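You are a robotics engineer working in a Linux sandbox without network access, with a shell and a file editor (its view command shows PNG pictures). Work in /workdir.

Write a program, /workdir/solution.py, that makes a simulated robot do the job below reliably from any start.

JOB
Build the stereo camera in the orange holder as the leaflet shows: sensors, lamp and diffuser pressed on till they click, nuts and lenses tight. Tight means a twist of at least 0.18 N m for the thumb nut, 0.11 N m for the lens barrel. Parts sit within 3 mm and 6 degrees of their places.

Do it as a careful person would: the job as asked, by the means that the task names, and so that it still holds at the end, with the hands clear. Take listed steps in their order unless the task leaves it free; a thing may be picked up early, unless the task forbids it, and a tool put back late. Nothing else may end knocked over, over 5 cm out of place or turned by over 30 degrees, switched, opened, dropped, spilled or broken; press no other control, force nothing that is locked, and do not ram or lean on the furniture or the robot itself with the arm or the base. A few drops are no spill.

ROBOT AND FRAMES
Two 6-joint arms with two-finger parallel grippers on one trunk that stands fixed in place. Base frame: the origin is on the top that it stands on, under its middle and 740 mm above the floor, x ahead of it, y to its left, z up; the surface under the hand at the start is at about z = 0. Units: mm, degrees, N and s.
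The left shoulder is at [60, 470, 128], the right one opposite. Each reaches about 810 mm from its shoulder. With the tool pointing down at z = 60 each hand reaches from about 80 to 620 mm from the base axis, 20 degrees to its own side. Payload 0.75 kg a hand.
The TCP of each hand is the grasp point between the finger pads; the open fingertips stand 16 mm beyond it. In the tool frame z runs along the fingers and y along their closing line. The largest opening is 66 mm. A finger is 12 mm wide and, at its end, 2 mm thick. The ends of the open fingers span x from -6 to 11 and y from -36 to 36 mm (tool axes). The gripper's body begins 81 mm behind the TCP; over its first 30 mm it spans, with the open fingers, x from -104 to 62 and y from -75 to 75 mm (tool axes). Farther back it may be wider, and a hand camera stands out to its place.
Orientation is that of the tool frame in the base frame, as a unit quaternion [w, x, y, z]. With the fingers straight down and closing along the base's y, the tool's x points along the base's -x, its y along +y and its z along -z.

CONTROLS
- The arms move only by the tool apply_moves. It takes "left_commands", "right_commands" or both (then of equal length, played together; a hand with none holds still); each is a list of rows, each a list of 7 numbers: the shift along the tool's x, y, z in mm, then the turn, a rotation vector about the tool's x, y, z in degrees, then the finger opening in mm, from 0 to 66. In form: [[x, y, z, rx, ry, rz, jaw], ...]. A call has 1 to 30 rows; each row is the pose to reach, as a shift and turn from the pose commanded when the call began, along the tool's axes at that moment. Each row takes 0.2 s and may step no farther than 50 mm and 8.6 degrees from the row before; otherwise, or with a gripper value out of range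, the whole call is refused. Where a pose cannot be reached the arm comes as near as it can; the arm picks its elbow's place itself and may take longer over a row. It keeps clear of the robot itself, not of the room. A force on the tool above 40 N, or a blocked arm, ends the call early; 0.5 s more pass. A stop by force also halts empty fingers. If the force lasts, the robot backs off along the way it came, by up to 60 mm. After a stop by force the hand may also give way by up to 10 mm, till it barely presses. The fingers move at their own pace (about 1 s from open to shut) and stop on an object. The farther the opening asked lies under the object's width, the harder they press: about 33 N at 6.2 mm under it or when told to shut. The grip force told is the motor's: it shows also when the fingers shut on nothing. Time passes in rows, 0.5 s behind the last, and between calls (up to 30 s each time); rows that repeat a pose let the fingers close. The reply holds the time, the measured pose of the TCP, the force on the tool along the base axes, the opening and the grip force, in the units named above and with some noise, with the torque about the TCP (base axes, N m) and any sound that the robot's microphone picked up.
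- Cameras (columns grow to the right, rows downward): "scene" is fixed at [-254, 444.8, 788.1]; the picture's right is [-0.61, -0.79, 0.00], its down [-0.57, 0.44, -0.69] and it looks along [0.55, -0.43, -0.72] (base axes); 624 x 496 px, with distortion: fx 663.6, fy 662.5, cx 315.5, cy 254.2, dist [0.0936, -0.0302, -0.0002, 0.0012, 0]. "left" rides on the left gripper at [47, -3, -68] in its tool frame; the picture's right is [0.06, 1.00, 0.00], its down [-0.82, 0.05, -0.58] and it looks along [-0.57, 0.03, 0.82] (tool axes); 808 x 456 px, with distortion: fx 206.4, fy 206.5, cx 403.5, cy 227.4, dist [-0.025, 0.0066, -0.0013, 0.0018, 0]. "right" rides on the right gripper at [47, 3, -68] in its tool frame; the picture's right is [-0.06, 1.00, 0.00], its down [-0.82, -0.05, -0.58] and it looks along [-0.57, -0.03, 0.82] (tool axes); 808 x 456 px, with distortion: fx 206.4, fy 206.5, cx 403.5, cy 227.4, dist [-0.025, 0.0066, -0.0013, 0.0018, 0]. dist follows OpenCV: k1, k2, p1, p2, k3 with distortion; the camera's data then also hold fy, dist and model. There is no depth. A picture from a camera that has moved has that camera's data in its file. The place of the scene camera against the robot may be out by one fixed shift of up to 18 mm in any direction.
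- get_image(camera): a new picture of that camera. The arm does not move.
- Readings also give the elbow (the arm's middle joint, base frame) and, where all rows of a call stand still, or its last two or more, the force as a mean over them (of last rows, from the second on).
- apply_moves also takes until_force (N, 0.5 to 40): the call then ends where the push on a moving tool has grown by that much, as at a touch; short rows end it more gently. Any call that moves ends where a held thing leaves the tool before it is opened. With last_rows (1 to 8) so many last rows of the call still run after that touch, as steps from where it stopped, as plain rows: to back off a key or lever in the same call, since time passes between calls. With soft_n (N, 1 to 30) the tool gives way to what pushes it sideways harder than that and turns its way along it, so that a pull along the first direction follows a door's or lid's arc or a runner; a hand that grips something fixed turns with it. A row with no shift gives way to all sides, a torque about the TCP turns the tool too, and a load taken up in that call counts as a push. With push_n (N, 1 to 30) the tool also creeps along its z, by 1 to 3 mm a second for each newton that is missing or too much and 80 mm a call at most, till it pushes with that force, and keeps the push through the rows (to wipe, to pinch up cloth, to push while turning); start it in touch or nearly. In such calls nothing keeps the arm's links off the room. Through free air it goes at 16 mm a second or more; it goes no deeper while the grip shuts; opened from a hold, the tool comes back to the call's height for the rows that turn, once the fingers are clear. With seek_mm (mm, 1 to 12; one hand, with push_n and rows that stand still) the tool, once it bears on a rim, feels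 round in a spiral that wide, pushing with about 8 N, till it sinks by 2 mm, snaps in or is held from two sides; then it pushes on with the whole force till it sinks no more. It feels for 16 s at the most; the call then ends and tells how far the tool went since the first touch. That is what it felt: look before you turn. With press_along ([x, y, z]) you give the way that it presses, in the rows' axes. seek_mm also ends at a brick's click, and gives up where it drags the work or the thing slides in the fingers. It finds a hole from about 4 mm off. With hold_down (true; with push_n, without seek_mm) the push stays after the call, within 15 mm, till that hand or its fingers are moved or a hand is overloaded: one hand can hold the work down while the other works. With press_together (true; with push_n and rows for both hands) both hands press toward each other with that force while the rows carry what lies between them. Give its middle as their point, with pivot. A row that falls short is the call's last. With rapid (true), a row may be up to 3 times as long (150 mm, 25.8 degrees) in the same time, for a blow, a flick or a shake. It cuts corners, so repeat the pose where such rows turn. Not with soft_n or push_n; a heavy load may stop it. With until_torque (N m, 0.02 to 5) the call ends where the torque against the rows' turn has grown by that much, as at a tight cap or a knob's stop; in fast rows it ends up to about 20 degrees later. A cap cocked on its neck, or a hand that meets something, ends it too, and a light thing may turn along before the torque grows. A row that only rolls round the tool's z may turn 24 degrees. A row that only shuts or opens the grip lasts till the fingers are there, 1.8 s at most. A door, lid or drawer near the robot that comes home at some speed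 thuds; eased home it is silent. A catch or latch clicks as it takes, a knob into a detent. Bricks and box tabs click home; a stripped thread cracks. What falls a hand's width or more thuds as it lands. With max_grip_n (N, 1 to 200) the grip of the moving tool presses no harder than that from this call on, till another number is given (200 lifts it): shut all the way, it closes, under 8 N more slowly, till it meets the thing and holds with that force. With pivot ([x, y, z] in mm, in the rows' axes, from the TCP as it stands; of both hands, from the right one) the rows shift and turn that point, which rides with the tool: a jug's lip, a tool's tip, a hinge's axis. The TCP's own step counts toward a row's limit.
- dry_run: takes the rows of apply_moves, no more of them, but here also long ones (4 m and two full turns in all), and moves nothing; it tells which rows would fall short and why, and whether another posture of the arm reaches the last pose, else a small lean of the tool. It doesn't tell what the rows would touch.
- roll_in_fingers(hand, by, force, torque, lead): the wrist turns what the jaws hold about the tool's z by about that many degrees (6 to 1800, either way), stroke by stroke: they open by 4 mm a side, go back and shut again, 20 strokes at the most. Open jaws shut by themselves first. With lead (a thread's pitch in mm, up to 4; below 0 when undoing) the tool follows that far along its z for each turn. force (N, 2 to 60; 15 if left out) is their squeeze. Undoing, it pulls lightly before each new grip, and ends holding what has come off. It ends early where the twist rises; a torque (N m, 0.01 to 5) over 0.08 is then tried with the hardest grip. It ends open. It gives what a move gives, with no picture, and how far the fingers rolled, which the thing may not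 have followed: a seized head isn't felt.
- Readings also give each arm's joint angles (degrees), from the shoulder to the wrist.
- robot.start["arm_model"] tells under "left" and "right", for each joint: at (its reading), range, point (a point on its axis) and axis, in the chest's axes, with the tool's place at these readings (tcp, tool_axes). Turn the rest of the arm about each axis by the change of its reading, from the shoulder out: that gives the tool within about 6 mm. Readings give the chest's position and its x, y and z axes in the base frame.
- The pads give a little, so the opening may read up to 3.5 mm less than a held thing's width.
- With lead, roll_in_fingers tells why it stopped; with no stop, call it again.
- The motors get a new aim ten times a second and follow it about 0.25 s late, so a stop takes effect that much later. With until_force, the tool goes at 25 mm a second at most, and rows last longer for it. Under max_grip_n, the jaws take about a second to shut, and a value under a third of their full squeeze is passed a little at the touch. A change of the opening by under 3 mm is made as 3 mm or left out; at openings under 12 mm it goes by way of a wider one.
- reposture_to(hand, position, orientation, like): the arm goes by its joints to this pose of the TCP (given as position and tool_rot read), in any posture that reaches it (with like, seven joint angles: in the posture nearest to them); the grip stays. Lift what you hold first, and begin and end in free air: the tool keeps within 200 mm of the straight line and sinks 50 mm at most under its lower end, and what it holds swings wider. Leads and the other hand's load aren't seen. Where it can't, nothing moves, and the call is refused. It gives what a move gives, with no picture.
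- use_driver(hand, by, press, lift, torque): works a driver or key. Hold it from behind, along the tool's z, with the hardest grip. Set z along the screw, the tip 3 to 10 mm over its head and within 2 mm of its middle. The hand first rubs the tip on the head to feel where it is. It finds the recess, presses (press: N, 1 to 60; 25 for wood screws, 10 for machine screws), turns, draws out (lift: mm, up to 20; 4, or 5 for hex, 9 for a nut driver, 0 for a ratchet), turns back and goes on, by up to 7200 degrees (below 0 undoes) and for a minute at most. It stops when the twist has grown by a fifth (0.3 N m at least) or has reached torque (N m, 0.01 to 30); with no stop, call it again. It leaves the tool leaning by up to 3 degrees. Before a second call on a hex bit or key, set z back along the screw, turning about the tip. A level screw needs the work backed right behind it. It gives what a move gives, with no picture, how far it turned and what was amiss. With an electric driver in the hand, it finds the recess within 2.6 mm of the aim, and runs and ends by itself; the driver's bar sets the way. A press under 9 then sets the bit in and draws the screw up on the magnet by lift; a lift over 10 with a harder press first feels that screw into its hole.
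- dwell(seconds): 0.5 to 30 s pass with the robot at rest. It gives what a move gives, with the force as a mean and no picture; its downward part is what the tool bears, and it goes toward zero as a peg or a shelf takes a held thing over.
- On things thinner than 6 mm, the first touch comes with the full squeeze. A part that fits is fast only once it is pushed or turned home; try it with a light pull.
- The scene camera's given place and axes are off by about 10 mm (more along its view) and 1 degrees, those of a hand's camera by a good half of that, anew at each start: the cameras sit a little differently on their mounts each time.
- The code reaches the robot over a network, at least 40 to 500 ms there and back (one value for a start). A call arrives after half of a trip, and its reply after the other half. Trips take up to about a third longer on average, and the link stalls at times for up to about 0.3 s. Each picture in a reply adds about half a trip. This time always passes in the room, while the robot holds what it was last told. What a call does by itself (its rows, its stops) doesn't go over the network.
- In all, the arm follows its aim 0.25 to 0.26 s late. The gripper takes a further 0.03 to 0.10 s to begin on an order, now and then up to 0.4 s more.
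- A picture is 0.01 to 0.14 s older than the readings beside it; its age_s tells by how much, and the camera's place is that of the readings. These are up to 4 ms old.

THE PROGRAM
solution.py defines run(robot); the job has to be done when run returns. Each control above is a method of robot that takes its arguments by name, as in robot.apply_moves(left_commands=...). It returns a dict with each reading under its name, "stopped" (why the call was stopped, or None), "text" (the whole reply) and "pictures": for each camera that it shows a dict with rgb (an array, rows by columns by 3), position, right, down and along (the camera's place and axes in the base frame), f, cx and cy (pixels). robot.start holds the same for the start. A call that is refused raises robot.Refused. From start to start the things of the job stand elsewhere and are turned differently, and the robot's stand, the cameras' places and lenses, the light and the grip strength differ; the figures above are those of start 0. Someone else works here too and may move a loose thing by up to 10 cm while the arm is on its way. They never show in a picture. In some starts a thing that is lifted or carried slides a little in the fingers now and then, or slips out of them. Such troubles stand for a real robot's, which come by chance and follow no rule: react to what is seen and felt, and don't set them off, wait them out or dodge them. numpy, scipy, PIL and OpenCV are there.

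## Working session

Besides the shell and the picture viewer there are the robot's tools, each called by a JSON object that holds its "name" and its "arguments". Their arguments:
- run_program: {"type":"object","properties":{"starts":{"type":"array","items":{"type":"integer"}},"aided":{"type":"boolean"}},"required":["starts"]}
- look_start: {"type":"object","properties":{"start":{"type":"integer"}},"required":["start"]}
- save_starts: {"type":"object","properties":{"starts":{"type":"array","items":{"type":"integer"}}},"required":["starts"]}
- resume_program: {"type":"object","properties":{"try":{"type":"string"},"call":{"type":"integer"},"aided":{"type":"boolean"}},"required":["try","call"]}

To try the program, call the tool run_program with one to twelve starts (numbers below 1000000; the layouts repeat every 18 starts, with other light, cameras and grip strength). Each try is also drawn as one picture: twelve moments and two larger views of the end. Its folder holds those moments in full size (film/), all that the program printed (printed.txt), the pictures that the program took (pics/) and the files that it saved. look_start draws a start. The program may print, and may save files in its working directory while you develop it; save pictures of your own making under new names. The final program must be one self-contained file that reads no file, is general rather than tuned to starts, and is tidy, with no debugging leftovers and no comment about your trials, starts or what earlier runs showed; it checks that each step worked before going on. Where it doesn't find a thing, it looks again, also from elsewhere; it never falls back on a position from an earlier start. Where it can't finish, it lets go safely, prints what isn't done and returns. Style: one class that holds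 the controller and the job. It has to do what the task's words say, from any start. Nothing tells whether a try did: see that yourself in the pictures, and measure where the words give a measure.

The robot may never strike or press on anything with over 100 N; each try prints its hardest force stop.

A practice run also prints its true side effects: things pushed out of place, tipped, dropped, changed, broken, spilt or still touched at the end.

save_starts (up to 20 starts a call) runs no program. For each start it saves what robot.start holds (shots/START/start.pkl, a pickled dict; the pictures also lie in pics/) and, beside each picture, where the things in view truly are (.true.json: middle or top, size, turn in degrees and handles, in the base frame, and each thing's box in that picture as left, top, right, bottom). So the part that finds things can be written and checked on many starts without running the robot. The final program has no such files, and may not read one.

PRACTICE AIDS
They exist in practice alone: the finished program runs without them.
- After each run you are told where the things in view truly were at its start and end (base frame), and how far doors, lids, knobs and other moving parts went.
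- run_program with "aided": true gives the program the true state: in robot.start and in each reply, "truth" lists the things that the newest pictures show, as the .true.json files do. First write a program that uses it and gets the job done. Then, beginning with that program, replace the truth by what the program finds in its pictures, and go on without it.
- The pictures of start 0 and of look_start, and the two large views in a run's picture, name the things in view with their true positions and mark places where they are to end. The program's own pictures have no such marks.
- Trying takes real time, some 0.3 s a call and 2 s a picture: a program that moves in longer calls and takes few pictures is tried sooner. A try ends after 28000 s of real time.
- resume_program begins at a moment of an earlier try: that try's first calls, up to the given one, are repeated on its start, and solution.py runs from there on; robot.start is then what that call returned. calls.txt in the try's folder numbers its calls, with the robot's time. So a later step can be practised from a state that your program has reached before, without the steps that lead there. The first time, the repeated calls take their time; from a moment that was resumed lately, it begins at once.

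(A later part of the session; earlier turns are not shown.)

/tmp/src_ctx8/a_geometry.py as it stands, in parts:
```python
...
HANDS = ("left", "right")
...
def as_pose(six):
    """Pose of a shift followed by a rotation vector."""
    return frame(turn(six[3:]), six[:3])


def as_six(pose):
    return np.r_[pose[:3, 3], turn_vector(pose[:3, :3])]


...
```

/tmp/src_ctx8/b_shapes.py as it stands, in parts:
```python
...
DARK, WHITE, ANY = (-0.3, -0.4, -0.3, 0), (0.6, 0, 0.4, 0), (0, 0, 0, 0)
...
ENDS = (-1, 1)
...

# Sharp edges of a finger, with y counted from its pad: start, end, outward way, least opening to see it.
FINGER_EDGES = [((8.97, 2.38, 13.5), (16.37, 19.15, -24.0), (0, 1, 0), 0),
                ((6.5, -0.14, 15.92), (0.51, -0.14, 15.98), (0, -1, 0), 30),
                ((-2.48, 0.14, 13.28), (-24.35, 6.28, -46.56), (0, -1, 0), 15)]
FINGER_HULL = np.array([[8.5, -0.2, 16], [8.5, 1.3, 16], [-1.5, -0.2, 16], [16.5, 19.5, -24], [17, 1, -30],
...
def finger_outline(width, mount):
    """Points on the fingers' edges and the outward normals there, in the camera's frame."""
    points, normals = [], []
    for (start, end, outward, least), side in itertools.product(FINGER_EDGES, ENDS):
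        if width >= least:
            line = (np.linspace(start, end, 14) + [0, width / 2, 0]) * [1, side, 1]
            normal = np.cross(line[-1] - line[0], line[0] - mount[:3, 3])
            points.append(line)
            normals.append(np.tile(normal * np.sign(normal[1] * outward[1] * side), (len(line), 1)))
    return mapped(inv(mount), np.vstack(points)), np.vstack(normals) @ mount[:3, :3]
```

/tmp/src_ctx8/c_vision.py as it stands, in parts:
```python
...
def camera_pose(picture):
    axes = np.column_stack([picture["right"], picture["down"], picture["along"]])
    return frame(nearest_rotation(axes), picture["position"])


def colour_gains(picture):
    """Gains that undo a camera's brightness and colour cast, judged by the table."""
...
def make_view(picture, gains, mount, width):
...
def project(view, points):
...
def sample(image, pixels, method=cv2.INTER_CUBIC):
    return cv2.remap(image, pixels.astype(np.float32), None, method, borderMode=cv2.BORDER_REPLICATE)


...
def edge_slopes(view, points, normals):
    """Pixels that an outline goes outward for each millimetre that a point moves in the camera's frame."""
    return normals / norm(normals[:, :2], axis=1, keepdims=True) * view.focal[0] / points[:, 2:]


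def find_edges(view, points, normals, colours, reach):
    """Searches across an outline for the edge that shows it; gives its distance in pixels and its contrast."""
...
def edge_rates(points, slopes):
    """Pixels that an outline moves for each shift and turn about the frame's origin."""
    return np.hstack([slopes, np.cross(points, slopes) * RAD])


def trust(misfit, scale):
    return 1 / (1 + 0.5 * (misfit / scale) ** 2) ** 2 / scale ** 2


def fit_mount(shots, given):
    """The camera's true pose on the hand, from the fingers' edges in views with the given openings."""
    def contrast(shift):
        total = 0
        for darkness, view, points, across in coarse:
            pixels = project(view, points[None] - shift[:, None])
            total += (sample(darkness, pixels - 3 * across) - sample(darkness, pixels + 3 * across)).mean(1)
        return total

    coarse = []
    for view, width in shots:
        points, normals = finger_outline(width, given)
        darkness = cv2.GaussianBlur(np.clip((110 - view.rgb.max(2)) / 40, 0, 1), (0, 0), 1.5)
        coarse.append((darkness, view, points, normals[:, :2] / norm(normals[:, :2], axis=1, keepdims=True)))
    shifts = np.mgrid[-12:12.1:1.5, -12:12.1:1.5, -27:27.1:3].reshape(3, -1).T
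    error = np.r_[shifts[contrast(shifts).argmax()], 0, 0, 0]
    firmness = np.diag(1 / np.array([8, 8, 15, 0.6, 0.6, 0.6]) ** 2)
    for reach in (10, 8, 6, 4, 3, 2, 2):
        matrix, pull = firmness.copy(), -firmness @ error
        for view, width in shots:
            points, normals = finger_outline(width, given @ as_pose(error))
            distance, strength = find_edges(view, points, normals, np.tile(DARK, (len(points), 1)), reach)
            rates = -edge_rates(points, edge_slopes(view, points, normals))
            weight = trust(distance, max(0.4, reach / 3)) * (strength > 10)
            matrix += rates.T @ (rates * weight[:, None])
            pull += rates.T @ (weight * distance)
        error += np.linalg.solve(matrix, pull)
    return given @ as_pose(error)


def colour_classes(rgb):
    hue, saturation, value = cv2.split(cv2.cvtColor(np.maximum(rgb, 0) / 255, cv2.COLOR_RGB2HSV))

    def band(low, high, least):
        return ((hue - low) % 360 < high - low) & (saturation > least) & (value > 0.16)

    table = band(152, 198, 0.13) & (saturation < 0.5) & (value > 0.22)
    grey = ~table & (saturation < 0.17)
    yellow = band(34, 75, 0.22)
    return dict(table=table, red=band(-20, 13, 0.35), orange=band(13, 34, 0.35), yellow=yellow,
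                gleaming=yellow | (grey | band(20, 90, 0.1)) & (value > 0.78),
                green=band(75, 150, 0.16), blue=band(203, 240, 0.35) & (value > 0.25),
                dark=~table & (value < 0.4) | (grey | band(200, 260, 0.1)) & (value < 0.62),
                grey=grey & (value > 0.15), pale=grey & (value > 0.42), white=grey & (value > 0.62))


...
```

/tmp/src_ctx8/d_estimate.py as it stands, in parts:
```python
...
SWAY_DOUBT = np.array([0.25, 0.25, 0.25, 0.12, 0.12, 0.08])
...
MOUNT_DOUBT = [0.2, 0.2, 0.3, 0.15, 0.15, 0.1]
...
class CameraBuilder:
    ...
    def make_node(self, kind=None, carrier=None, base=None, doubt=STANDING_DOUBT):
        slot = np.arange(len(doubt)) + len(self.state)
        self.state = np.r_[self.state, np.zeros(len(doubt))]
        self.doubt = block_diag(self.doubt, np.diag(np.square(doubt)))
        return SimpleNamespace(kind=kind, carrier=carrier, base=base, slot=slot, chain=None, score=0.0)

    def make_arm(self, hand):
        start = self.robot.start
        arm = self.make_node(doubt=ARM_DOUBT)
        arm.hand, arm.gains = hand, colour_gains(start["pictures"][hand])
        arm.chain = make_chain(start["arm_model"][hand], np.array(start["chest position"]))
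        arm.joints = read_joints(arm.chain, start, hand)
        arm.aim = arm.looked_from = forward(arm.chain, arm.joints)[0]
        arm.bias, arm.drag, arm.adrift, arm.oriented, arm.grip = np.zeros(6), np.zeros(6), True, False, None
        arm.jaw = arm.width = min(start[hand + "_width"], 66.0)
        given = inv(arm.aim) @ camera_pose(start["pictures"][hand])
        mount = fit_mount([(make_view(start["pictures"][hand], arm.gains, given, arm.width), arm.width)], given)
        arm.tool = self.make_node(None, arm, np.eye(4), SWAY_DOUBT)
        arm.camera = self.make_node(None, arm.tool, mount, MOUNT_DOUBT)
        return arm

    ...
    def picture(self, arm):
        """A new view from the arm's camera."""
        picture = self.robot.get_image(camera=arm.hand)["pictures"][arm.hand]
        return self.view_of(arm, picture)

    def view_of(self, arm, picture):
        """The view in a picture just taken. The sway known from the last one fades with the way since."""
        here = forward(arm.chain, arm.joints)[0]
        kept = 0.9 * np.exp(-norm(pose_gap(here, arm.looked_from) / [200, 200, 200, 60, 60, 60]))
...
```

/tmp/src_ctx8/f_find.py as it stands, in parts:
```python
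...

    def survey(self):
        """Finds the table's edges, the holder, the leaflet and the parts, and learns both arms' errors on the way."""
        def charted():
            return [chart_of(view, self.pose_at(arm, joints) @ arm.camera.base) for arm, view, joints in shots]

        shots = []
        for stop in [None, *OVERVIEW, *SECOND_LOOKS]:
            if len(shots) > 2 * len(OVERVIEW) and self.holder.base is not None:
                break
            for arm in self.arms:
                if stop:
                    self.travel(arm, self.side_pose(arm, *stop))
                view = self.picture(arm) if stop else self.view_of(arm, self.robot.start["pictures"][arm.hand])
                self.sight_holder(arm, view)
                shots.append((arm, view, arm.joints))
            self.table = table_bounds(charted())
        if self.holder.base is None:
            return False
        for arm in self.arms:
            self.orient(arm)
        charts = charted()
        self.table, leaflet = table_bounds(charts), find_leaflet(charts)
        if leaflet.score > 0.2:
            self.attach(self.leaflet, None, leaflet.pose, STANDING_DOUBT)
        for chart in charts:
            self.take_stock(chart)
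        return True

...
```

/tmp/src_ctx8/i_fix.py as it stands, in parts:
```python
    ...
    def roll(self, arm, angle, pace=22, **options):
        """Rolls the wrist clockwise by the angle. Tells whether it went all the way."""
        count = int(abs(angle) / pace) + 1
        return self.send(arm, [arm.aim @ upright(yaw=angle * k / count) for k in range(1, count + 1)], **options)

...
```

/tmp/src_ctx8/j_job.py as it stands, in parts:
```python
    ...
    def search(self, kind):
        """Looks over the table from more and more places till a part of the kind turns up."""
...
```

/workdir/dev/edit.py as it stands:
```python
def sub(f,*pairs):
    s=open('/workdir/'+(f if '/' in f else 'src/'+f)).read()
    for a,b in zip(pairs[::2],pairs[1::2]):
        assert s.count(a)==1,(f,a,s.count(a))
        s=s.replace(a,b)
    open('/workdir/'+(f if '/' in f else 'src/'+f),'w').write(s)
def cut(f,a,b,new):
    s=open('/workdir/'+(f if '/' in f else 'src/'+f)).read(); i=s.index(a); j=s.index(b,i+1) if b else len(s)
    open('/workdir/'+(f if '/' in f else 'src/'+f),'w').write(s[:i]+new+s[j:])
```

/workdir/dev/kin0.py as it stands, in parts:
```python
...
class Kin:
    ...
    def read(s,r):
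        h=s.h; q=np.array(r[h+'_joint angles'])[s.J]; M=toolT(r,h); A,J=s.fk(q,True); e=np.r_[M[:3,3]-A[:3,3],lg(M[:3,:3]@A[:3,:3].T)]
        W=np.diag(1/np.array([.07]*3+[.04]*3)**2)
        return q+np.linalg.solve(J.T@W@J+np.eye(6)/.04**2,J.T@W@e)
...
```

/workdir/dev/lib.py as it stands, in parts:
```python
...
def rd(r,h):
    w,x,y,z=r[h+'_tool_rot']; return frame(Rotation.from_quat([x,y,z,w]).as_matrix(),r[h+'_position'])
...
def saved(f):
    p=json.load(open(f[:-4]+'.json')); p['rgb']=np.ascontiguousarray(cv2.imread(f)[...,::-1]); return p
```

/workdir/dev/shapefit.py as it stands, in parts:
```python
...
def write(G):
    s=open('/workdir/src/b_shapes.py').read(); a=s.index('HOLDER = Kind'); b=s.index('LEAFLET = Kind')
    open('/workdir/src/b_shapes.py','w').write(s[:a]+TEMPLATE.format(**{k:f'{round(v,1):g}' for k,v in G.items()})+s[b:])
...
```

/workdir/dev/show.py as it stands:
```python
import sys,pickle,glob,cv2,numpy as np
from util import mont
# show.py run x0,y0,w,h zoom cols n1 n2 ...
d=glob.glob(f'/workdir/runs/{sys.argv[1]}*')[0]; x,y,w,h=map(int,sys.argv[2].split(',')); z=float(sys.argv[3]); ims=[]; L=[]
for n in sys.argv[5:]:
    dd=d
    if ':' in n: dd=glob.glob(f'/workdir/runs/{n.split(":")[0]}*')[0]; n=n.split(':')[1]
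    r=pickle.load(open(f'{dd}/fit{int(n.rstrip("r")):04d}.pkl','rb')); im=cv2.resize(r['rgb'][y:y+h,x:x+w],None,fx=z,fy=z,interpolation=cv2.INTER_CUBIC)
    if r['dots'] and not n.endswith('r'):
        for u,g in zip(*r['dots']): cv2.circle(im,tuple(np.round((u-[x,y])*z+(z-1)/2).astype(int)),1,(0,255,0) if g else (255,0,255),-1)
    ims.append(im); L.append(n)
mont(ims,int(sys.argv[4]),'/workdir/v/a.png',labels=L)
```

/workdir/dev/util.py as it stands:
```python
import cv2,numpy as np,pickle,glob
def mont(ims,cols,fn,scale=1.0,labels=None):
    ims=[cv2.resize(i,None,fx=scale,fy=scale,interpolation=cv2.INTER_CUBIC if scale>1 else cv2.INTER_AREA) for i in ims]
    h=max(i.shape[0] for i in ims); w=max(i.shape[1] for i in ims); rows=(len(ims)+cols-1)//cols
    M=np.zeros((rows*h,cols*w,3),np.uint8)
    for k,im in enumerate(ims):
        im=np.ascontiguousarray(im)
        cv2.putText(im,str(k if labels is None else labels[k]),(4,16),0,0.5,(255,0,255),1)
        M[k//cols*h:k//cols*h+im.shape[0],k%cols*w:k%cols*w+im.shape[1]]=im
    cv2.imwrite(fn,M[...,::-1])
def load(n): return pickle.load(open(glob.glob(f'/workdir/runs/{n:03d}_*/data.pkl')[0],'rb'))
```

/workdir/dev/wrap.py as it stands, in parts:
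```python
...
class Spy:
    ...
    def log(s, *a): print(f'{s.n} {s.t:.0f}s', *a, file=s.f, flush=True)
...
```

```bash
cd /workdir && python3 - <<'E'
import sys; sys.path.insert(0,'dev')
from edit import *
sub('b_shapes.py',
'''# Sharp edges of a finger, with y counted from its pad: start, end, outward way, least opening to see it.
FINGER_EDGES = [((8.97, 2.38, 13.5), (16.37, 19.15, -24.0), (0, 1, 0), 0),
                ((6.5, -0.14, 15.92), (0.51, -0.14, 15.98), (0, -1, 0), 30),
                ((-2.48, 0.14, 13.28), (-24.35, 6.28, -46.56), (0, -1, 0), 15)]''',
'''# Sharp edges of a finger, with y counted from its pad: start, end, and the way along y that leads off it.
FINGER_EDGES = [((8.97, 2.38, 13.5), (16.37, 19.15, -24.0), 1),
                ((6.5, -0.14, 15.92), (0.51, -0.14, 15.98), -1),
                ((-2.48, 0.14, 13.28), (-24.35, 6.28, -46.56), -1)]''',
'''    for (start, end, outward, least), side in itertools.product(FINGER_EDGES, ENDS):
        if width >= least:
            line = (np.linspace(start, end, 14) + [0, width / 2, 0]) * [1, side, 1]
            normal = np.cross(line[-1] - line[0], line[0] - mount[:3, 3])
            points.append(line)
            normals.append(np.tile(normal * np.sign(normal[1] * outward[1] * side), (len(line), 1)))
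''',
'''    for (start, end, outward), side in itertools.product(FINGER_EDGES, ENDS):
        line = (np.linspace(start, end, 14) + [0, width / 2, 0]) * [1, side, 1]
        normal = np.cross(line[-1] - line[0], line[0] - mount[:3, 3])
        points.append(line)
        normals.append(np.tile(normal * np.sign(normal[1] * outward * side), (len(line), 1)))
''')
cut('c_vision.py','def fit_mount','def colour_classes','''def fit_mount(views, width, given):
    """The camera's true pose on the hand, from the edges of the open fingers in views with unlike backgrounds."""
    points, normals = finger_outline(width, given)
    darkness = sum(cv2.GaussianBlur(np.clip((110 - view.rgb.max(2)) / 40, 0, 1), (0, 0), 1.5) for view in views)
    shifts = np.mgrid[-18:18.1:1.5, -18:18.1:1.5, -27:27.1:3].reshape(3, -1).T
    pixels = project(views[0], points[None] - shifts[:, None])
    across = normals[:, :2] / norm(normals[:, :2], axis=1, keepdims=True)
    contrast = (sample(darkness, pixels - 3 * across) - sample(darkness, pixels + 3 * across)).mean(1)
    error = np.r_[shifts[contrast.argmax()], 0, 0, 0]
    firmness = np.diag(1 / np.array([8, 8, 15, 0.6, 0.6, 0.6]) ** 2)
    for reach in (10, 8, 6, 4, 3, 2, 2):
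        matrix, pull = firmness.copy(), -firmness @ error
        points, normals = finger_outline(width, given @ as_pose(error))
        for view in views:
            distance, strength = find_edges(view, points, normals, np.tile(DARK, (len(points), 1)), reach)
            rates = -edge_rates(points, edge_slopes(view, points, normals))
            weight = trust(distance, max(0.4, reach / 3)) * (strength > 10) / len(views)
            matrix += rates.T @ (rates * weight[:, None])
            pull += rates.T @ (weight * distance)
        error += np.linalg.solve(matrix, pull)
    return given @ as_pose(error)


''')
sub('d_estimate.py',
'''        given = inv(arm.aim) @ camera_pose(start["pictures"][hand])
        mount = fit_mount([(make_view(start["pictures"][hand], arm.gains, given, arm.width), arm.width)], given)
        arm.tool = self.make_node(None, arm, np.eye(4), SWAY_DOUBT)
        arm.camera = self.make_node(None, arm.tool, mount, MOUNT_DOUBT)
''','''        arm.tool = self.make_node(None, arm, np.eye(4), SWAY_DOUBT)
        arm.camera = self.make_node(None, arm.tool, inv(arm.aim) @ camera_pose(start["pictures"][hand]), MOUNT_DOUBT)
''',
'''        """A new view from the arm's camera."""
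        picture = self.robot.get_image(camera=arm.hand)["pictures"][arm.hand]
        return self.view_of(arm, picture)

    def view_of(self, arm, picture):
        """The view in a picture just taken. The sway known from the last one fades with the way since."""
''','''        """A new view from the arm's camera. The sway known from the last one fades with the way since."""
        picture = self.robot.get_image(camera=arm.hand)["pictures"][arm.hand]
''')
sub('f_find.py',
'''    def survey(self):
''','''    def calibrate(self, arm):
        """Measures the camera's place on the hand, rolling the wrist to see the fingers against other things."""
        views = []
        for angle in (20, -40, 20):
            self.roll(arm, angle, pace=10)
            views.append(self.picture(arm))
        arm.camera.base = fit_mount(views, arm.width, arm.camera.base)

    def survey(self):
''',
'''        shots = []
        for stop in''','''        shots = []
        for arm in self.arms:
            self.calibrate(arm)
        for stop in''',
'''                view = self.picture(arm) if stop else self.view_of(arm, self.robot.start["pictures"][arm.hand])
''','''                view = self.picture(arm)
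''')
E
cat > /tmp/m3.py <<'E'
exec(open('/workdir/dev/lib.py').read())
st=pickle.load(open('/workdir/shots/89/start.pkl','rb'))
for d in sorted(glob.glob('/workdir/runs/047_*')):
    for h in HANDS:
        ps=[saved(f) for f in sorted(glob.glob(f'{d}/pics/*_{h}.png'))[:3]]
        given=inv(rd(st,h))@camera_pose(st['pictures'][h])
        g=colour_gains(ps[0]); vs=[make_view(p,g,given,65.9) for p in ps]; t=time.time()
        al=fit_mount(vs,65.9,given)
        print(d[-11:],h[0],as_six(inv(given)@al).round(1),round(time.time()-t,2),flush=True)
E
python3 /tmp/m3.py
```

```text
47_start100 l [-5.8 -3.3 -3.9  0.   0.7  0.2] 0.35
47_start100 r [ 1.8 -5.  -2.1  0.4 -0.   0.6] 0.26
047_start89 l [-3.   4.3  4.1  0.1 -0.3  0.1] 0.28
047_start89 r [ 3.5 -0.4  7.4 -0.3 -0.2 -0.7] 0.25
047_start90 l [ -9.2 -11.5 -13.2  -0.    0.3  -0. ] 0.26
047_start90 r [ 0.2  1.   0.3  0.1 -0.   0.7] 0.26
047_start91 l [ 2.  -0.6  1.1 -0.6 -0.   0.4] 0.31
047_start91 r [-2.6 -3.7 -1.   0.3 -0.1  0.5] 0.27
047_start92 l [-3.9 -3.4  7.1 -0.1  0.1 -0.5] 0.26
047_start92 r [ 1.8 -2.2 -3.9 -0.2 -0.4 -0.3] 0.28
047_start93 l [-4.2  3.7 -5.9 -0.1  0.1  0.2] 0.26
047_start93 r [ 4.3 -1.7  4.3 -0.3 -0.6 -0.2] 0.25
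047_start94 l [-0.4  0.6  8.5 -0.3  0.6  0.4] 0.25
047_start94 r [-6.4 -8.  -3.2 -0.4 -0.2  0.4] 0.27
047_start95 l [-7.8  3.5  3.5  0.2  0.3 -0. ] 0.24
047_start95 r [ 0.6  0.   7.  -0.   0.1  0.4] 0.23
047_start96 l [-0.3  0.6  0.1 -0.3  0.6 -0. ] 0.23
047_start96 r [ 1.6 -6.9  2.   0.3 -1.1  0.4] 0.23
047_start97 l [ 3.7  0.1  2.1 -0.3  0.3  0.4] 0.23
047_start97 r [-1.5  4.   0.3 -0.6 -0.2 -0. ] 0.27
047_start98 l [-2.1 -4.9  5.7 -0.4  0.2 -0.1] 0.27
047_start98 r [-1.3  1.  -3.   0.1 -0.2 -0.1] 0.23
047_start99 l [-2.6 -0.1  7.5  0.4  0.3  0.2] 0.23
047_start99 r [ 0.7 -0.1 -5.6 -0.4 -0.7 -0.7] 0.25
```

```bash
cd /workdir && sed -n '/MARK task 0/,/^92 /p' runs/047_start99/log.txt | cut -c1-170 | head -90
```

```text
14 31s MARK task 0 housing
15 40s travel r [ 230. -400.  190.] gap [-0.6  0.1 -0.9 -0.1  0.2  0. ] -> True 
15 40s orient l -> None F[ 0.  0. -0.] w66.1 g0.0
16 43s travel l [306. 382. 170.] gap [ 1.2 -2.7  2.4 -0.   0.2 -0.1] -> True 
17 43s   fit l 0.81 d [-2.   0.7 -1.5  0.1 -0.1 -0. ] hold:0.79 hous:0.83
17 43s inspect l housing [318.1 379.8   0.   -0.   -0.  118.8] -> True 
18 48s travel l [320. 377.  43.] gap [ 0.2  0.2 -1.1  0.1  0.1  0.2] -> True 
19 48s   fit l 0.77 d [ 1.  -0.1 -0.7  0.2  0.1  0. ] hold:0.98 hous:0.71
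23 57s pick l housing [ -3.1   0.   19.   -0.3   0.  180. ] grip54/1 -> True F[-6.  2. -5.] w53.8 g32.8
24 57s   fit l 0.79 d [-0.1  0.   0.1 -0.   0.  -0. ] hold:0.94 hous:0.75
25 62s travel l [286. 127.  60.] gap [-0.2  0.7  2.3 -0.1 -0.1  0.1] -> True 
26 62s   fit l 0.82 d [0. 0. 0. 0. 0. 0.] hold:0.93 hous:0.80
26 62s MARK high housing
28 64s   fit l 0.84 d [-0.3 -0.8 -0.3 -0.1  0.  -0. ] hold:0.97 hous:0.78
30 68s    hover [-0.1  0.5 13.2  0.1 -0.  -0. ] F[ 0. -0.  0.] w53.8 g32.8
31 75s    wiggled [ 0.2 -0.3 -0.3 -0.1  0.1 -0.3] F[ 1.  0. 10.] w53.8 g33.1
32 75s   fit l 0.79 d [ 0.   0.  -0.   0.   0.1  0. ] hold:0.91 hous:0.73
32 75s    lowered True [ 0.2 -0.4  1.5 -0.1  0.8 -0.2] F[ 1.  0. 10.] w53.8 g33.1
32 75s    truth [291, 129]z8 -90 t0
35 79s bear_down l 4 -> 17.9 F[-2.  4. -2.] w53.8 g33.2
36 79s   fit l 0.80 d [ 0.1 -0.  -0.   0.   0.1 -0. ] hold:0.91 hous:0.75
36 79s    hover [ 0.2 -0.3  1.6 -0.4  1.  -0.2] F[-2.  4. -2.] w53.8 g33.2
37 86s    wiggled [ 0.2 -0.6  1.3 -0.1 -0.2 -0.1] F[-7. 12. 11.] w53.8 g32.7
40 90s bear_down l 4 -> 18.3 F[1. 1. 5.] w53.8 g33.3
41 90s   fit l 0.82 d [-0. -0. -0.  0.  0.  0.] hold:0.97 hous:0.74
41 90s    hover [-0.  -0.5  1.8 -0.2  1.1 -0.2] F[1. 1. 5.] w53.8 g33.3
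42 96s    wiggled [ 0.1 -0.6  1.8  0.1 -0.1 -0.2] F[-6.  7. 11.] w53.8 g33.2
45 100s bear_down l 4 -> 18.1 F[-1.  4. -0.] w53.8 g32.5
46 100s   fit l 0.81 d [ 0.  -0.1 -0.   0.   0.  -0. ] hold:0.95 hous:0.73
46 100s    hover [-0.2 -0.5  1.8 -0.1  1.1 -0.1] F[-1.  4. -0.] w53.8 g32.5
47 107s    wiggled [ 0.  -0.8  1.8 -0.1 -0.2 -0.1] F[-3.  5. 13.] w53.8 g33.3
47 107s lay  -> False 
47 107s install l housing [  -4.    -0.4   15.6    7.9    1.4 -179.6] holder [286.2 129.4  -0.   -0.   -0.   89.7] [0. 0. 8.] gap [-287.3 -125.3  -17.4  124.4  124.1    4
49 117s travel l [184. -32.  51.] gap [ 1.8 -0.7  3.5 -0.3 -0.1 -0.1] -> True 
50 117s   fit l 0.73 d [-0.1 -0.  -0.1  0.   0.   0. ] hold:0.44 hous:0.76
53 123s bear_down l 4 -> 13.9 F[ 1. -1.  2.] w53.5 g32.6
55 128s leave_behind l -> None F[-3. 11. -4.] w65.5 g0.1
55 128s put_down l -> None F[-3. 11. -4.] w65.5 g0.1
55 128s orient l -> None F[-3. 11. -4.] w65.5 g0.1
56 130s travel l [168. -21. 170.] gap [-0.8 -1.1  2.1 -0.1 -0.  -0. ] -> True 
57 130s   fit l 0.87 d [ 0.  -0.1  0.4 -0.1 -0.1 -0. ] hold:0.94 hous:0.81
57 130s inspect l housing [180.2 -29.5  -0.   -0.   -0.  150.1] -> True 
58 133s travel l [183. -31.  43.] gap [2.4 1.  2.2 0.1 0.  0. ] -> True 
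59 133s   fit l 0.73 d [-0.1 -0.4  0.2 -0.1 -0.  -0. ] hold:0.43 hous:0.75
63 141s pick l housing [ -2.5  -0.   18.7  -0.2  -0.  180. ] grip54/1 -> True F[ 1. -7. -1.] w53.8 g32.5
64 141s   fit l 0.83 d [-0. -0.  0. -0.  0. -0.] hold:0.67 hous:0.86
65 148s travel l [287. 127.  60.] gap [-2.6 -0.7  0.9 -0.2 -0.2 -0.3] -> True 
66 148s   fit l 0.81 d [ 0.1 -0.1  0.1 -0.1  0.   0. ] hold:0.97 hous:0.77
66 148s MARK high housing
68 150s   fit l 0.84 d [-0.1  0.  -0.1 -0.   0.1  0. ] hold:1.00 hous:0.77
71 155s    hover [ 0.2 -0.8 13.4  0.1  0.1  0.2] F[ 2. -3. -1.] w53.8 g32.4
72 162s    wiggled [-0.2 -0.7  0.5 -0.2  0.2 -0.1] F[-0. -0.  9.] w53.8 g32.7
73 162s   fit l 0.77 d [-0.1  0.1 -0.   0.   0.1 -0. ] hold:0.94 hous:0.65
73 162s   fit l 0.81 d [-0.1  0.   0.   0.   0.1 -0. ] hold:0.91 hous:0.75
73 162s   SLID True [-0.2  0.1 -0.5 -0.3 -0.9  0.1] w 53.8
73 162s    lowered True [-0.3 -0.7  1.  -0.4  1.1 -0.2] F[-0. -0.  9.] w53.8 g32.7
73 162s    truth [291, 129]z8 -90 t0
76 167s bear_down l 4 -> 16.0 F[-3.  5. -2.] w53.8 g32.7
77 167s   fit l 0.80 d [-0.  -0.  -0.1  0.   0.  -0. ] hold:0.94 hous:0.74
77 167s    hover [-0.3 -0.7  1.3 -0.1  1.2 -0.2] F[-3.  5. -2.] w53.8 g32.7
78 174s    wiggled [-0.3 -0.7  1.1  0.  -0.  -0.1] F[-5.  7. 12.] w53.8 g32.8
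81 177s bear_down l 4 -> 16.8 F[-1.  2. -1.] w53.8 g33.3
82 177s   fit l 0.79 d [ 0.1  0.  -0.1  0.   0.   0. ] hold:0.96 hous:0.70
82 177s    hover [-0.4 -0.7  1.5 -0.   1.3 -0.1] F[-1.  2. -1.] w53.8 g33.3
83 184s    wiggled [-0.3 -0.8  1.3  0.  -0.  -0.1] F[-5.  7. 13.] w53.8 g32.6
86 188s bear_down l 4 -> 16.8 F[ 2. -2.  5.] w53.8 g33.0
87 188s   fit l 0.79 d [ 0. -0. -0.  0.  0. -0.] hold:0.96 hous:0.71
87 188s    hover [-0.6 -0.8  1.5 -0.1  1.3 -0.1] F[ 2. -2.  5.] w53.8 g33.0
88 194s    wiggled [-0.3 -0.8  1.2 -0.1  0.  -0.1] F[-8. 12.  8.] w53.8 g32.6
88 194s lay  -> False 
88 194s install l housing [  -3.4   -0.1   16.5    8.5    0.5 -179.5] holder [286.4 129.4   0.   -0.   -0.   89.7] [0. 0. 8.] gap [-287.2 -125.6  -17.7  124.6  124.2    5
90 205s travel l [183. -17.  51.] gap [-0.6 -1.3  1.1 -0.2 -0.1  0.1] -> True 
91 205s   fit l 0.59 d [ 0.  -0.1 -0.  -0.   0.  -0. ] hold:0.71 hous:0.57
91 205s   fit l 0.82 d [ 0.  -0.1 -0.  -0.   0.  -0. ] hold:0.71 hous:0.84
91 205s   SLID True [-0.3 -0.2  6.9  0.2 -0.2 -0.2] w 53.5
94 212s bear_down l 4 -> 14.4 F[-2.  4.  0.] w53.5 g31.9
96 216s leave_behind l -> None F[-0.  1. -1.] w66.1 g0.1
96 216s put_down l -> None F[-0.  1. -1.] w66.1 g0.1
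96 216s orient l -> None F[-0.  1. -1.] w66.1 g0.1
97 219s travel l [165. -15. 170.] gap [-0.1  0.2 -2.2  0.3  0.1 -0. ] -> True 
98 219s   fit l 0.90 d [-0.1  0.   0.2 -0.  -0.   0. ] hold:0.98 hous:0.86
98 219s inspect l housing [180.2 -16.1  -0.    0.   -0.  149.9] -> True 
99 223s travel l [183. -18.  43.] gap [ 0.8 -0.4 -2.2  0.1  0.   0.1] -> True 
100 223s   fit l 0.82 d [-0.  -0.2  0.3 -0.   0.   0. ] hold:0.88 hous:0.79
106 236s pick l housing [ -2.9   0.   19.9   0.   -0.  180. ] grip54/1 -> True F[ 0. -3. -1.] w53.8 g32.2
107 236s   fit l 0.83 d [-0. -0.  0.  0.  0. -0.] hold:0.70 hous:0.85
108 242s travel l [286. 126.  61.] gap [ 0.2 -0.8  2.2 -0.1 -0.  -0.3] -> True 
109 242s   fit l 0.81 d [ 0.2 -0.  -0.  -0.  -0.  -0. ] hold:1.00 hous:0.77
109 242s MARK high housing
111 244s   fit l 0.81 d [-0.3  0.  -0.2  0.   0.1 -0. ] hold:0.97 hous:0.73
```

```bash
cd /workdir && for a in "92 260 270" "94 268 277" "99 248 264" "99 280 288" "99 306 323"; do set -- $a; echo "== $1"; awk -v a=$2 -v b=$3 '$1>=a && $1<=b' runs/047_start$1/log.txt | grep -v "travel\|orient" | cut -c1-140; done
```

```text
== 92
260 546s   fit l 0.87 d [-0.1 -0.2  0.1 -0.1 -0.1 -0.1] hold:1.00 hous:0.71 cove:0.85 nut:0.88 nut:0.89
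260 546s MARK high nut
262 549s   fit l 0.86 d [ 0.   0.1 -0.1  0.  -0.  -0. ] hold:1.00 hous:0.87 cove:0.83 nut:0.84
265 555s    hover [-0.9 -0.5 12.8 -0.2 -0.1 -0.1] F[-1.  1. -1.] w24.7 g33.1
266 561s    wiggled [-1.  -0.9  4.4  0.1 -0.1  0.2] F[-1.  2.  8.] w24.7 g32.4
267 561s   fit l 0.76 d [ 0.  -0.1  0.  -0.1 -0.  -0. ] hold:0.97 hous:0.83 cove:0.81 nut:0.31
267 561s   fit l 0.84 d [ 0.  -0.1 -0.  -0.1 -0.  -0. ] hold:1.00 hous:0.80 cove:0.81 nut:0.79
267 561s   SLID True [ 0.5  0.   0.4 -0.  14.9  0. ] w 24.7
269 566s   fit l 0.85 d [ 0.1  0.1  0.2 -0.   0.   0. ] hold:0.98 hous:1.00 cove:0.79 nut:0.85
269 566s    lowered False [ 0.4  0.5 14.7 -0.2 -1.2  0.1] F[ 2. -5. -0.] w24.7 g33.3
269 566s    truth [340, -102]z45 107 t0 [339, 62]z60 -100 t7
269 566s install l nut [   2.    -0.1   20.9  -26.7    0.2 -177.9] cover [  1.9   0.2  14.   -0.    0.  179.8] [-82.   0.  23.] gap [-425.5 
== 94
269 574s   fit r 0.73 d [ 0.1 -0.1 -0.2 -0.   0.   0. ] hold:0.99 hous:0.60 cove:0.24 nut:0.87
272 580s    hover [ 0.6  1.5 11.2  0.3 -0.1 -0.1] F[-2. -5. -4.] w24.7 g27.7
273 586s    wiggled [-0.8 -0.5  4.8 -0.2  0.1 -0.1] F[-1. -5.  5.] w24.5 g28.0
274 586s   fit r 0.78 d [ 0.1  0.  -0.1  0.   0.   0. ] hold:0.99 hous:0.95 cove:0.51 nut:0.41
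274 586s   fit r 0.84 d [ 0.1  0.  -0.1  0.   0.   0. ] hold:0.99 hous:0.95 cove:0.43 nut:0.91
274 586s   SLID True [ 1.5  0.  -0.4  0.2 15.7 -0.1] w 24.5
276 591s   fit r 0.68 d [-0.1 -0.2 -0.  -0.   0.   0. ] hold:0.98 hous:0.40 cove:0.31 nut:0.94
276 591s    lowered False [ 1.1 -1.2 16.6 -0.2 -0.5  0. ] F[-1. -1. -2.] w24.5 g28.2
276 591s    truth [288, -3]z62 -18 t0 [290, 162]z45 78 t0
276 591s install r nut [  0.7   0.   20.1  26.5   0.4 177.8] cover [-0.2 -0.3 14.   0.  -0.1 -0.1] [-82.   0.  23.] gap [-370.7    2.   -58.
== 99
248 516s pick l nut [  -2.7   -1.5   18.7   -0.    -0.  -150. ] grip24.5/1 -> True F[-0. -2. -1.] w24.4 g32.8
249 516s   fit l 0.75 d [-0.  -0.1 -0.   0.   0.  -0. ] hold:0.69 hous:0.70 cove:0.70 nut:0.90
251 521s   fit l 0.81 d [ 0.  -0.1  0.  -0.   0.  -0. ] hold:1.00 hous:0.45 cove:0.74 nut:0.83
251 521s MARK high nut
253 523s   fit l 0.78 d [ 0.1 -0.1 -0.  -0.   0.   0. ] hold:0.74 hous:0.88 cove:0.77 nut:0.88
253 523s    hover [-0.2 -0.2 12.7  0.1 -0.4  0. ] F[-0.  2. -3.] w24.4 g33.0
254 530s    wiggled [-3.3 -2.6  7.2 -0.8  0.8  0.1] F[ 3. -5. 14.] w24.4 g33.0
255 530s   fit l 0.66 d [-0.   0.1  0.1  0.   0.  -0. ] hold:0.68 hous:0.22 cove:0.74 nut:0.60
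255 530s   fit l 0.72 d [-0.   0.1  0.1  0.   0.  -0. ] hold:0.70 hous:0.13 cove:0.74 nut:0.98
255 530s   SLID True [ 1.9  0.1 -1.8  0.1 12.7 -0. ] w 24.4
257 534s   fit l 0.85 d [-0.2  0.2 -0.   0.   0.1  0. ] hold:0.92 hous:0.87 cove:0.73 nut:1.00
259 538s    hover [ 0.2 -0.5 13.9 -0.  -0.   0.1] F[ 0. -1. -2.] w24.4 g32.9
260 544s    wiggled [-2.6 -2.9  9.3 -1.   0.9  0.1] F[-2.  1. 11.] w24.4 g33.3
261 544s   fit l 0.86 d [ 0.1  0.  -0.  -0.  -0.  -0. ] hold:0.93 hous:0.91 cove:0.73 nut:0.98
263 546s   fit l 0.86 d [ 0. -0.  0. -0.  0.  0.] hold:0.92 hous:0.87 cove:0.74 nut:1.00
263 546s    lowered False [ 0.2 -1.3 16.4 -0.  -0.3  0.1] F[-1.  2. -2.] w24.4 g32.8
263 546s    truth [47, -162]z0 -163 t0 [292, 212]z62 -149 t1
263 546s install l nut [   0.4    0.1   18.   -21.1   -5.9 -148.9] cover [ 0.1  0.9 14.2 -0.   0.   0.1] [82.  0. 23.] gap [-208.  -213.8  -
== 99
281 581s   fit l 0.71 d [-0.  -0.  -0.1 -0.  -0.  -0. ] hold:0.86 hous:0.13 cove:0.55 nut:0.87
281 581s MARK high nut
283 584s   fit l 0.77 d [-0.1 -0.  -0.1 -0.   0.  -0. ] hold:1.00 hous:0.09 cove:0.63 nut:0.85
283 584s    hover [-0.4 -0.1 13.9 -0.  -0.  -0. ] F[ 1. -2. -0.] w24.6 g32.7
284 590s    wiggled [-1.5 -1.2  4.4 -0.3  0.4  0. ] F[ 3. -1. 10.] w24.4 g32.6
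285 590s   fit l 0.70 d [ 0.  -0.1 -0.  -0.  -0.  -0. ] hold:0.96 hous:0.78 cove:0.43 nut:0.58
285 590s   fit l 0.79 d [ 0.  -0.1 -0.  -0.  -0.  -0. ] hold:0.97 hous:0.78 cove:0.45 nut:0.96
285 590s   SLID True [ 2.4  0.1 -2.3 -0.2 13.9  0.1] w 24.4
287 594s   fit l 0.77 d [-0.1 -0.1 -0.  -0.   0.  -0. ] hold:0.94 hous:0.86 cove:0.35 nut:1.00
287 594s    lowered False [-0.6  0.1 15.3  0.4  0.  -0.1] F[ 3. -2. -0.] w24.4 g32.9
287 594s    truth [47, -162]z0 -163 t0 [291, 212]z60 -136 t1
287 594s install l nut [   0.1   -0.    17.5  -21.3   -2.8 -163.6] cover [-0.5  0.7 14.1 -0.   0.   0.2] [82.  0. 23.] gap [-207.3 -214.2  -
== 99
306 631s   fit l 0.77 d [-0.1 -0.1 -0.  -0.  -0.  -0. ] hold:0.85 hous:0.83 cove:0.59 nut:0.84
306 631s MARK high nut
308 634s   fit l 0.83 d [-0.1  0.1 -0.1  0.   0.  -0. ] hold:0.99 hous:0.83 cove:0.62 nut:0.84
311 639s    hover [-0.8 -1.1 14.6 -0.2  0.2  0.1] F[-2.  3. -2.] w24.4 g33.4
312 645s    wiggled [0.3 0.3 3.9 0.1 0.1 0. ] F[-1.  1. 12.] w24.4 g33.0
313 645s   fit l 0.76 d [ 0.  -0.2 -0.1 -0.  -0.  -0. ] hold:0.95 hous:0.72 cove:0.59 nut:0.67
313 645s   fit l 0.81 d [-0.  -0.1 -0.1 -0.   0.  -0. ] hold:0.97 hous:0.72 cove:0.59 nut:0.87
313 645s   SLID True [ 1.9  0.1 -2.1 -0.   7.7 -0. ] w 24.4
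315 649s   fit l 0.81 d [ 0.1 -0.1 -0.  -0.  -0.  -0. ] hold:0.92 hous:0.75 cove:0.59 nut:0.94
318 654s    hover [-0.7  1.7 12.5  0.2 -0.2  0.1] F[ 1. -0. -4.] w24.4 g32.6
319 661s    wiggled [-4.7 -0.1  8.  -0.2  1.3 -0.3] F[ 3. -3. 15.] w24.4 g33.4
320 661s   fit l 0.76 d [-0.1  0.1  0.   0.   0.   0. ] hold:0.92 hous:0.72 cove:0.61 nut:0.70
320 661s   fit l 0.82 d [-0.1  0.1 -0.  -0.   0.  -0. ] hold:0.93 hous:0.72 cove:0.62 nut:0.96
320 661s   SLID True [ 0.7  0.1 -1.1  0.1 10.6 -0.1] w 24.4
322 665s   fit l 0.81 d [-0.2  0.1 -0.1  0.   0.   0. ] hold:0.93 hous:0.79 cove:0.50 nut:1.00
322 665s    lowered False [ 1.6  0.2 14.8  0.  -0.2 -0.1] F[ 4. -3.  0.] w24.4 g32.9
322 665s    truth [47, -162]z0 -163 t0 [290, 213]z60 -135 t1
322 665s install l nut [ -1.   -0.   17.7  28.3   0.1 177.5] cover [-1.9  1.  14.1 -0.   0.   0.3] [82.  0. 23.] gap [-206.7 -214.   -54.5  
```

```bash
cd /workdir && cat > dev/lowstats.py <<'E'
import sys,glob,re,collections
S=collections.defaultdict(lambda:collections.Counter())
for pat in sys.argv[1:]:
  for f in sorted(glob.glob(f'/workdir/runs/{pat}*/log.txt')):
    kind=None
    for l in open(f):
        m=re.search(r'MARK high (\w+)',l)
        if m: kind=m[1]; n=0
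        if ' wiggled ' in l: n+=1
        m=re.search(r'lowered (True|False)',l)
        if m: S[kind][f'{m[1][0]}{n}']+=1
        if 'lay  -> False' in l: S[kind]['layF']+=1; print(f[14:26],kind,l.strip())
        if 'press ' in l and '-> False' in l: S[kind]['pressF']+=1; print(f[14:26],kind,l.strip())
for k,c in S.items(): print(k,sorted(c.items()))
E
python3 dev/lowstats.py 033 034 035 036 037 038; python3 dev/lowstats.py 047
```

```text
033_start54/ housing 47 106s lay  -> False
housing [('T1', 19), ('T2', 1), ('layF', 1)]
board [('T1', 19)]
sensor [('T1', 36), ('T2', 1), ('T3', 1)]
cover [('T1', 19)]
nut [('T1', 40), ('T2', 2)]
lens [('T1', 34), ('T2', 2)]
lamp [('T1', 17), ('T2', 1)]
diffuser [('T1', 15), ('T2', 2), ('T3', 1)]
047_start99/ housing 47 107s lay  -> False
047_start99/ housing 88 194s lay  -> False
housing [('F0', 1), ('T1', 14), ('layF', 2)]
board [('T1', 12)]
sensor [('T1', 24)]
cover [('T1', 12)]
nut [('F1', 3), ('F2', 2), ('T1', 23)]
lens [('T1', 22)]
lamp [('T1', 7), ('T2', 2), ('T3', 2)]
diffuser [('T1', 9), ('T2', 1), ('T3', 1)]
```

```bash
cd /workdir && diff -r /tmp/src_ctx7 /tmp/src_ctx8 | cut -c1-160 | head -230
```

```text
diff -r /tmp/src_ctx7/b_shapes.py /tmp/src_ctx8/b_shapes.py
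104,110c104,114
< # The tilts at which a small part comes to lie when it falls over.
< TIPPINGS = dict(sensor=(90, 180), nut=(90,), lens=(90, 180), lamp=(90,), diffuser=(90, 117, 180))
< 
< # What more there is to see of a part that has fallen over.
< UNDERSIDES = dict(nut=[rod(12.25, -0.05, 11.85, (0, 0, -1, 0)), disc(2.8, -0.1, (-0.7, -0.3, 0, 0))],
<                   lens=[disc(12.3, 8.1, ANY), disc(12.3, 10, ANY), disc(8.6, -0.05, DARK)],
<                   diffuser=[disc(5.6, -0.05, DARK)])
---
> # The tilts at which a part comes to lie when it falls over.
> TIPPINGS = dict(housing=(90, 127), sensor=(90, 180), cover=(90,), nut=(90,), lens=(90, 180), lamp=(90,),
>                 diffuser=(90, 117, 180))
> 
> # What there is to see of a part that has fallen over. The housing mirrors the table, but for its upper wall.
> LYING_SOLIDS = dict(
>     housing=[block(187, 0.4, 0, 14, SILVER, y=26.8), block(187, 53.6, 0, 12, y=-0.2),
>              *[rod(2.1, 17, 45, ANY, STUD_X * a) for a in ENDS]],
>     nut=[*NUT.solids, rod(12.25, -0.05, 11.85, (0, 0, -1, 0)), disc(2.8, -0.1, (-0.7, -0.3, 0, 0))],
>     lens=[*LENS.solids, disc(12.3, 8.1, ANY), disc(12.3, 10, ANY), disc(8.6, -0.05, DARK)],
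>     diffuser=[*DIFFUSER.solids, disc(5.6, -0.05, DARK)])
117a122,125
> def is_long(kind):
>     return kind.size[0] > kind.size[1]
> 
> 
123a132,141
> def lying(kind, tilt):
>     """The pose in which a part rests with its top leaning toward x by the tilt. A long one lies on its long side."""
>     return resting(kind, leaning(tilt) @ upright(yaw=90 * (is_long(kind) and tilt > 0)))
> 
> 
> def ground_of(kind, pose):
>     """The frame on the table in which a part at the pose is lying."""
>     return pose @ inv(lying(kind, tipping_of(pose)))
> 
> 
126a145,152
> 
> 
> def is_on_edge(kind, pose):
>     return is_long(kind) and tipping_of(pose) > 0
> 
> 
> def visible_solids(kind, pose):
>     return LYING_SOLIDS.get(kind.name, kind.solids) if tipping_of(pose) else kind.solids
diff -r /tmp/src_ctx7/c_vision.py /tmp/src_ctx8/c_vision.py
156c156
<     body = kind.solids[:2 if kind.name in ("housing", "lens") else 1]
---
>     body = visible_solids(kind, pose)[:2 if kind is LENS or kind is HOUSING and not tipping_of(pose) else 1]
188c188
<     score = overlap * min(0.25 + clear, 1) * min(share / (0.9 if kind.size[0] < 50 else 0.6), 1)
---
>     score = overlap * min(0.25 + clear, 1) * min(share / (0.6 if is_long(kind) else 0.9), 1)
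203c203
<     for hue in kind.hues:
---
>     for hue, least in itertools.product(kind.hues, (11, 5) if kind is HOUSING else (3,)):
205c205
<         cells = cv2.morphologyEx(cells, cv2.MORPH_OPEN, np.ones((11, 11) if kind is HOUSING else (3, 3)))
---
>         cells = cv2.morphologyEx(cells, cv2.MORPH_OPEN, np.ones((least, least)))
208c208
<             if 0.3 < cv2.contourArea(patch) / np.prod(kind.size[:2]) < 3:
---
>             if (0.15 if is_long(kind) else 0.3) < cv2.contourArea(patch) / np.prod(kind.size[:2]) < 3:
217d216
<     length, width, _ = kind.size
218a218,219
>     marked = kind.name in MARKS and (upset or "yellow" in kind.hues)
>     yaws = (90, 270) if is_long(kind) else range(0, 360, 30 if kind.period else 15)
221c222
<         middle = centroid(patch) if length == width else np.array(middle)
---
>         middle = np.array(middle) if is_long(kind) else centroid(patch)
223,224c224
<         poses = [start, *(start @ upright(yaw=yaw) @ resting(kind, leaning(tilt))
<                           for tilt in tilts for yaw in range(0, 360 if tilt < 180 else 1, 30 if kind.period else 15))]
---
>         poses = [start, *(start @ upright(yaw=yaw) @ lying(kind, tilt) for tilt in tilts for yaw in (yaws if tilt < 180 else [0]))]
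227,229c227,229
<         slack = max(length - max(sides), 0) / 2
<         poses += [start @ upright(slack * end) for end in ENDS if length > width]
<         found += [match(chart, kind, pose, patch, bool(tilts) or "yellow" in kind.hues) for pose in poses]
---
>         slack = max(kind.size[0] - max(sides), 0) / 2
>         poses += [pose @ upright(slack * end) for pose in poses for end in ENDS if is_long(kind)]
>         found += [match(chart, kind, pose, patch, marked) for pose in poses]
230a231,237
> 
> 
> def table_bounds(charts):
>     """Least and greatest x and y of the table, as far as the charts show it."""
>     inner = [cv2.erode(chart.classes["table"].astype(np.uint8), np.ones((21, 21))) for chart in charts]
>     spots = np.vstack([[0, 0], *(np.argwhere(cells.T) + chart.corner for cells, chart in zip(inner, charts))])
>     return spots.min(0) - 10, spots.max(0) + 10
diff -r /tmp/src_ctx7/d_estimate.py /tmp/src_ctx8/d_estimate.py
24d23
< LEVEL = 2.0
27c26
< OVERVIEW = [(440, 300, 230, 0), (250, 230, 250, 0), (50, 240, 250, 0)]
---
> OVERVIEW = [(50, 240, 250, 0), (250, 230, 250, 0), (440, 300, 230, 0)]
33,34c32,34
< # of the tool, and the place along the part. Spare grips only serve to move a part that is hard to get at.
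< Grip = namedtuple("Grip", "tips width yaws leans x", defaults=((0,), 0))
---
> # of the tool, the place along the part, and how much wider than the part the fingers open. Spare grips only
> # serve to move a part that is hard to get at.
> Grip = namedtuple("Grip", "tips width yaws leans x gap", defaults=((0,), 0, 14))
61c61
< Fit = namedtuple("Fit", "state doubt support overall")
---
> Fit = namedtuple("Fit", "state doubt support points overall")
79a80
>         self.table = None
170c171
<                   for piece in node.kind.solids + UNDERSIDES.get(node.kind.name, []) * bool(tipping_of(located[k][0]))]
---
>                   for piece in visible_solids(node.kind, located[k][0])]
205c206
<                 return Fit(self.state, doubt, np.zeros(len(nodes)), 0.0)
---
>                 return Fit(self.state, doubt, np.zeros(len(nodes)), np.zeros(len(nodes)), 0.0)
217,219c218,220
<         support = np.bincount(edges.owner, on_edge, len(nodes)) / np.maximum(np.bincount(edges.owner, None, len(nodes)), 12)
<         doubt = inv(matrix)[:count, :count]
<         return Fit(state, (doubt + doubt.T) / 2, support, on_edge.sum() / max(len(on_edge), 12))
---
>         points, doubt = np.bincount(edges.owner, None, len(nodes)), inv(matrix)[:count, :count]
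>         support = np.bincount(edges.owner, on_edge, len(nodes)) / np.maximum(points, 12)
>         return Fit(state, (doubt + doubt.T) / 2, support, points, on_edge.sum() / max(len(on_edge), 12))
diff -r /tmp/src_ctx7/e_motion.py /tmp/src_ctx8/e_motion.py
101,102c101,102
<         """Face planes, in the base frame, of all that the hand has to keep clear of."""
<         planes = [piece.planes for piece in FIXTURES]
---
>         """Face planes, in the base frame, of all that the hand has to keep clear of. A wall backs the table."""
>         planes = [np.array([[-1, 0, 0, self.table[1][0]]]), *(piece.planes for piece in FIXTURES)]
diff -r /tmp/src_ctx7/f_find.py /tmp/src_ctx8/f_find.py
7,8c7,8
<         A poor fit is tried again with more sway of the hand allowed. The fit is kept only if all wanted
<         parts are where it puts them.
---
>         A poor fit is tried again with more sway of the hand allowed. An arm that still sees the assembly
>         elsewhere has lost its bearings. The fit is kept only if all wanted parts are where it puts them.
20a21,23
>         built = fit.points * [self.is_built(node) for node in nodes]
>         if built.sum() > 60 and built @ fit.support < 0.4 * built.sum():
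>             arm.oriented = False
27c30,33
<         """Puts a part at the guess at its pose whose own merit and support in a view add up best; gives that sum."""
---
>         """Puts a part at the guess at its pose whose own merit and support in a view add up best; gives that sum.
> 
>         A fit that turns far from its guess has caught on something else.
>         """
31c37,39
<             sums.append(merit + self.fit(arm, view, [part], self.state, self.doubt).support[0])
---
>             fit = self.fit(arm, view, [part], self.state, self.doubt)
>             strayed = is_long(part.kind) and norm(fit.state[part.slot[3:]]) > 15
>             sums.append(merit + fit.support[0] * (not strayed))
41c49
<         if not found or found[0].score < 0.8 or found[0].seen < 0.7:
---
>         if not found or found[0].seen < 0.5:
52a61,74
>     def orient(self, arm):
>         """Learns the errors of an arm that doesn't know its bearings anew, from close views of the holder."""
>         if arm.oriented:
>             return
>         self.make_room(arm)
>         known = self.state.copy(), self.doubt.copy()
>         self.attach(arm, None, None, ARM_DOUBT)
>         for height, setback in ((230, 15), (180, 50)):
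>             goal = self.viewpoint(arm, self.pose(self.holder), height, setback)
>             if goal is not None and self.travel(arm, goal):
>                 self.sight_holder(arm, self.picture(arm))
>         if not arm.oriented:
>             self.state, self.doubt = known
> 
55c77
<         spot = pose[None, :3, 3] + [0, 0, 5]
---
>         spot = np.array([[*pose[:2, 3], 5]])
56a79
>         backdrop = np.r_[centroid(shadow(chart, kind, pose)) + chart.corner, 5] if is_on_edge(kind, pose) else spot[0]
58c81,82
<             LEAFLET.solids[0], upright(*-chart.eye) @ self.leaflet.base, spot - chart.eye)[0]
---
>             LEAFLET.solids[0], upright(*-chart.eye) @ self.leaflet.base @ upright(y=5 - kind.size[1] / 2),
>             backdrop[None] - chart.eye)[0]
60,61c84,86
<         near = pose[0, 3] > -60 and min(radius_of(arm.chain, pose) for arm in self.arms) < 700
<         return clearance(fixed, spot) > 4 and near and not behind and not known
---
>         near = min(radius_of(arm.chain, pose) for arm in self.arms) < 700
>         on_table = np.all((self.table[0] < pose[:2, 3]) & (pose[:2, 3] < self.table[1] - 10))
>         return clearance(fixed, spot) > 4 and near and on_table and not behind and not known
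87a113
>         """A pose given toward the arm's own side, drawn back from the wall and to within reach."""
89c115
<         return self.within_reach(arm, pointing_down(x, y * side, z, yaw * side))
---
>         return self.within_reach(arm, pointing_down(min(x, max(self.table[1][0] - 145, 250)), y * side, z, yaw * side))
92c118,121
<         """Finds the holder, the leaflet and the parts, and learns both arms' errors on the way."""
---
>         """Finds the table's edges, the holder, the leaflet and the parts, and learns both arms' errors on the way."""
>         def charted():
>             return [chart_of(view, self.pose_at(arm, joints) @ arm.camera.base) for arm, view, joints in shots]
> 
95c124
<             if len(shots) > 2 * len(OVERVIEW) and all(arm.oriented for arm in self.arms):
---
>             if len(shots) > 2 * len(OVERVIEW) and self.holder.base is not None:
102a132
>             self.table = table_bounds(charted())
105,106c135,138
<         charts = [chart_of(view, self.pose_at(arm, joints) @ arm.camera.base) for arm, view, joints in shots]
<         leaflet = find_leaflet(charts)
---
>         for arm in self.arms:
>             self.orient(arm)
>         charts = charted()
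>         self.table, leaflet = table_bounds(charts), find_leaflet(charts)
132,139c164,180
<     def guesses_at(self, part, chart, lying):
```

```bash
cd /workdir && python3 dev/show.py 047_start99 300,170,210,190 2.5 3 253 255 283 285 308 313
```

```text
(no output)
```

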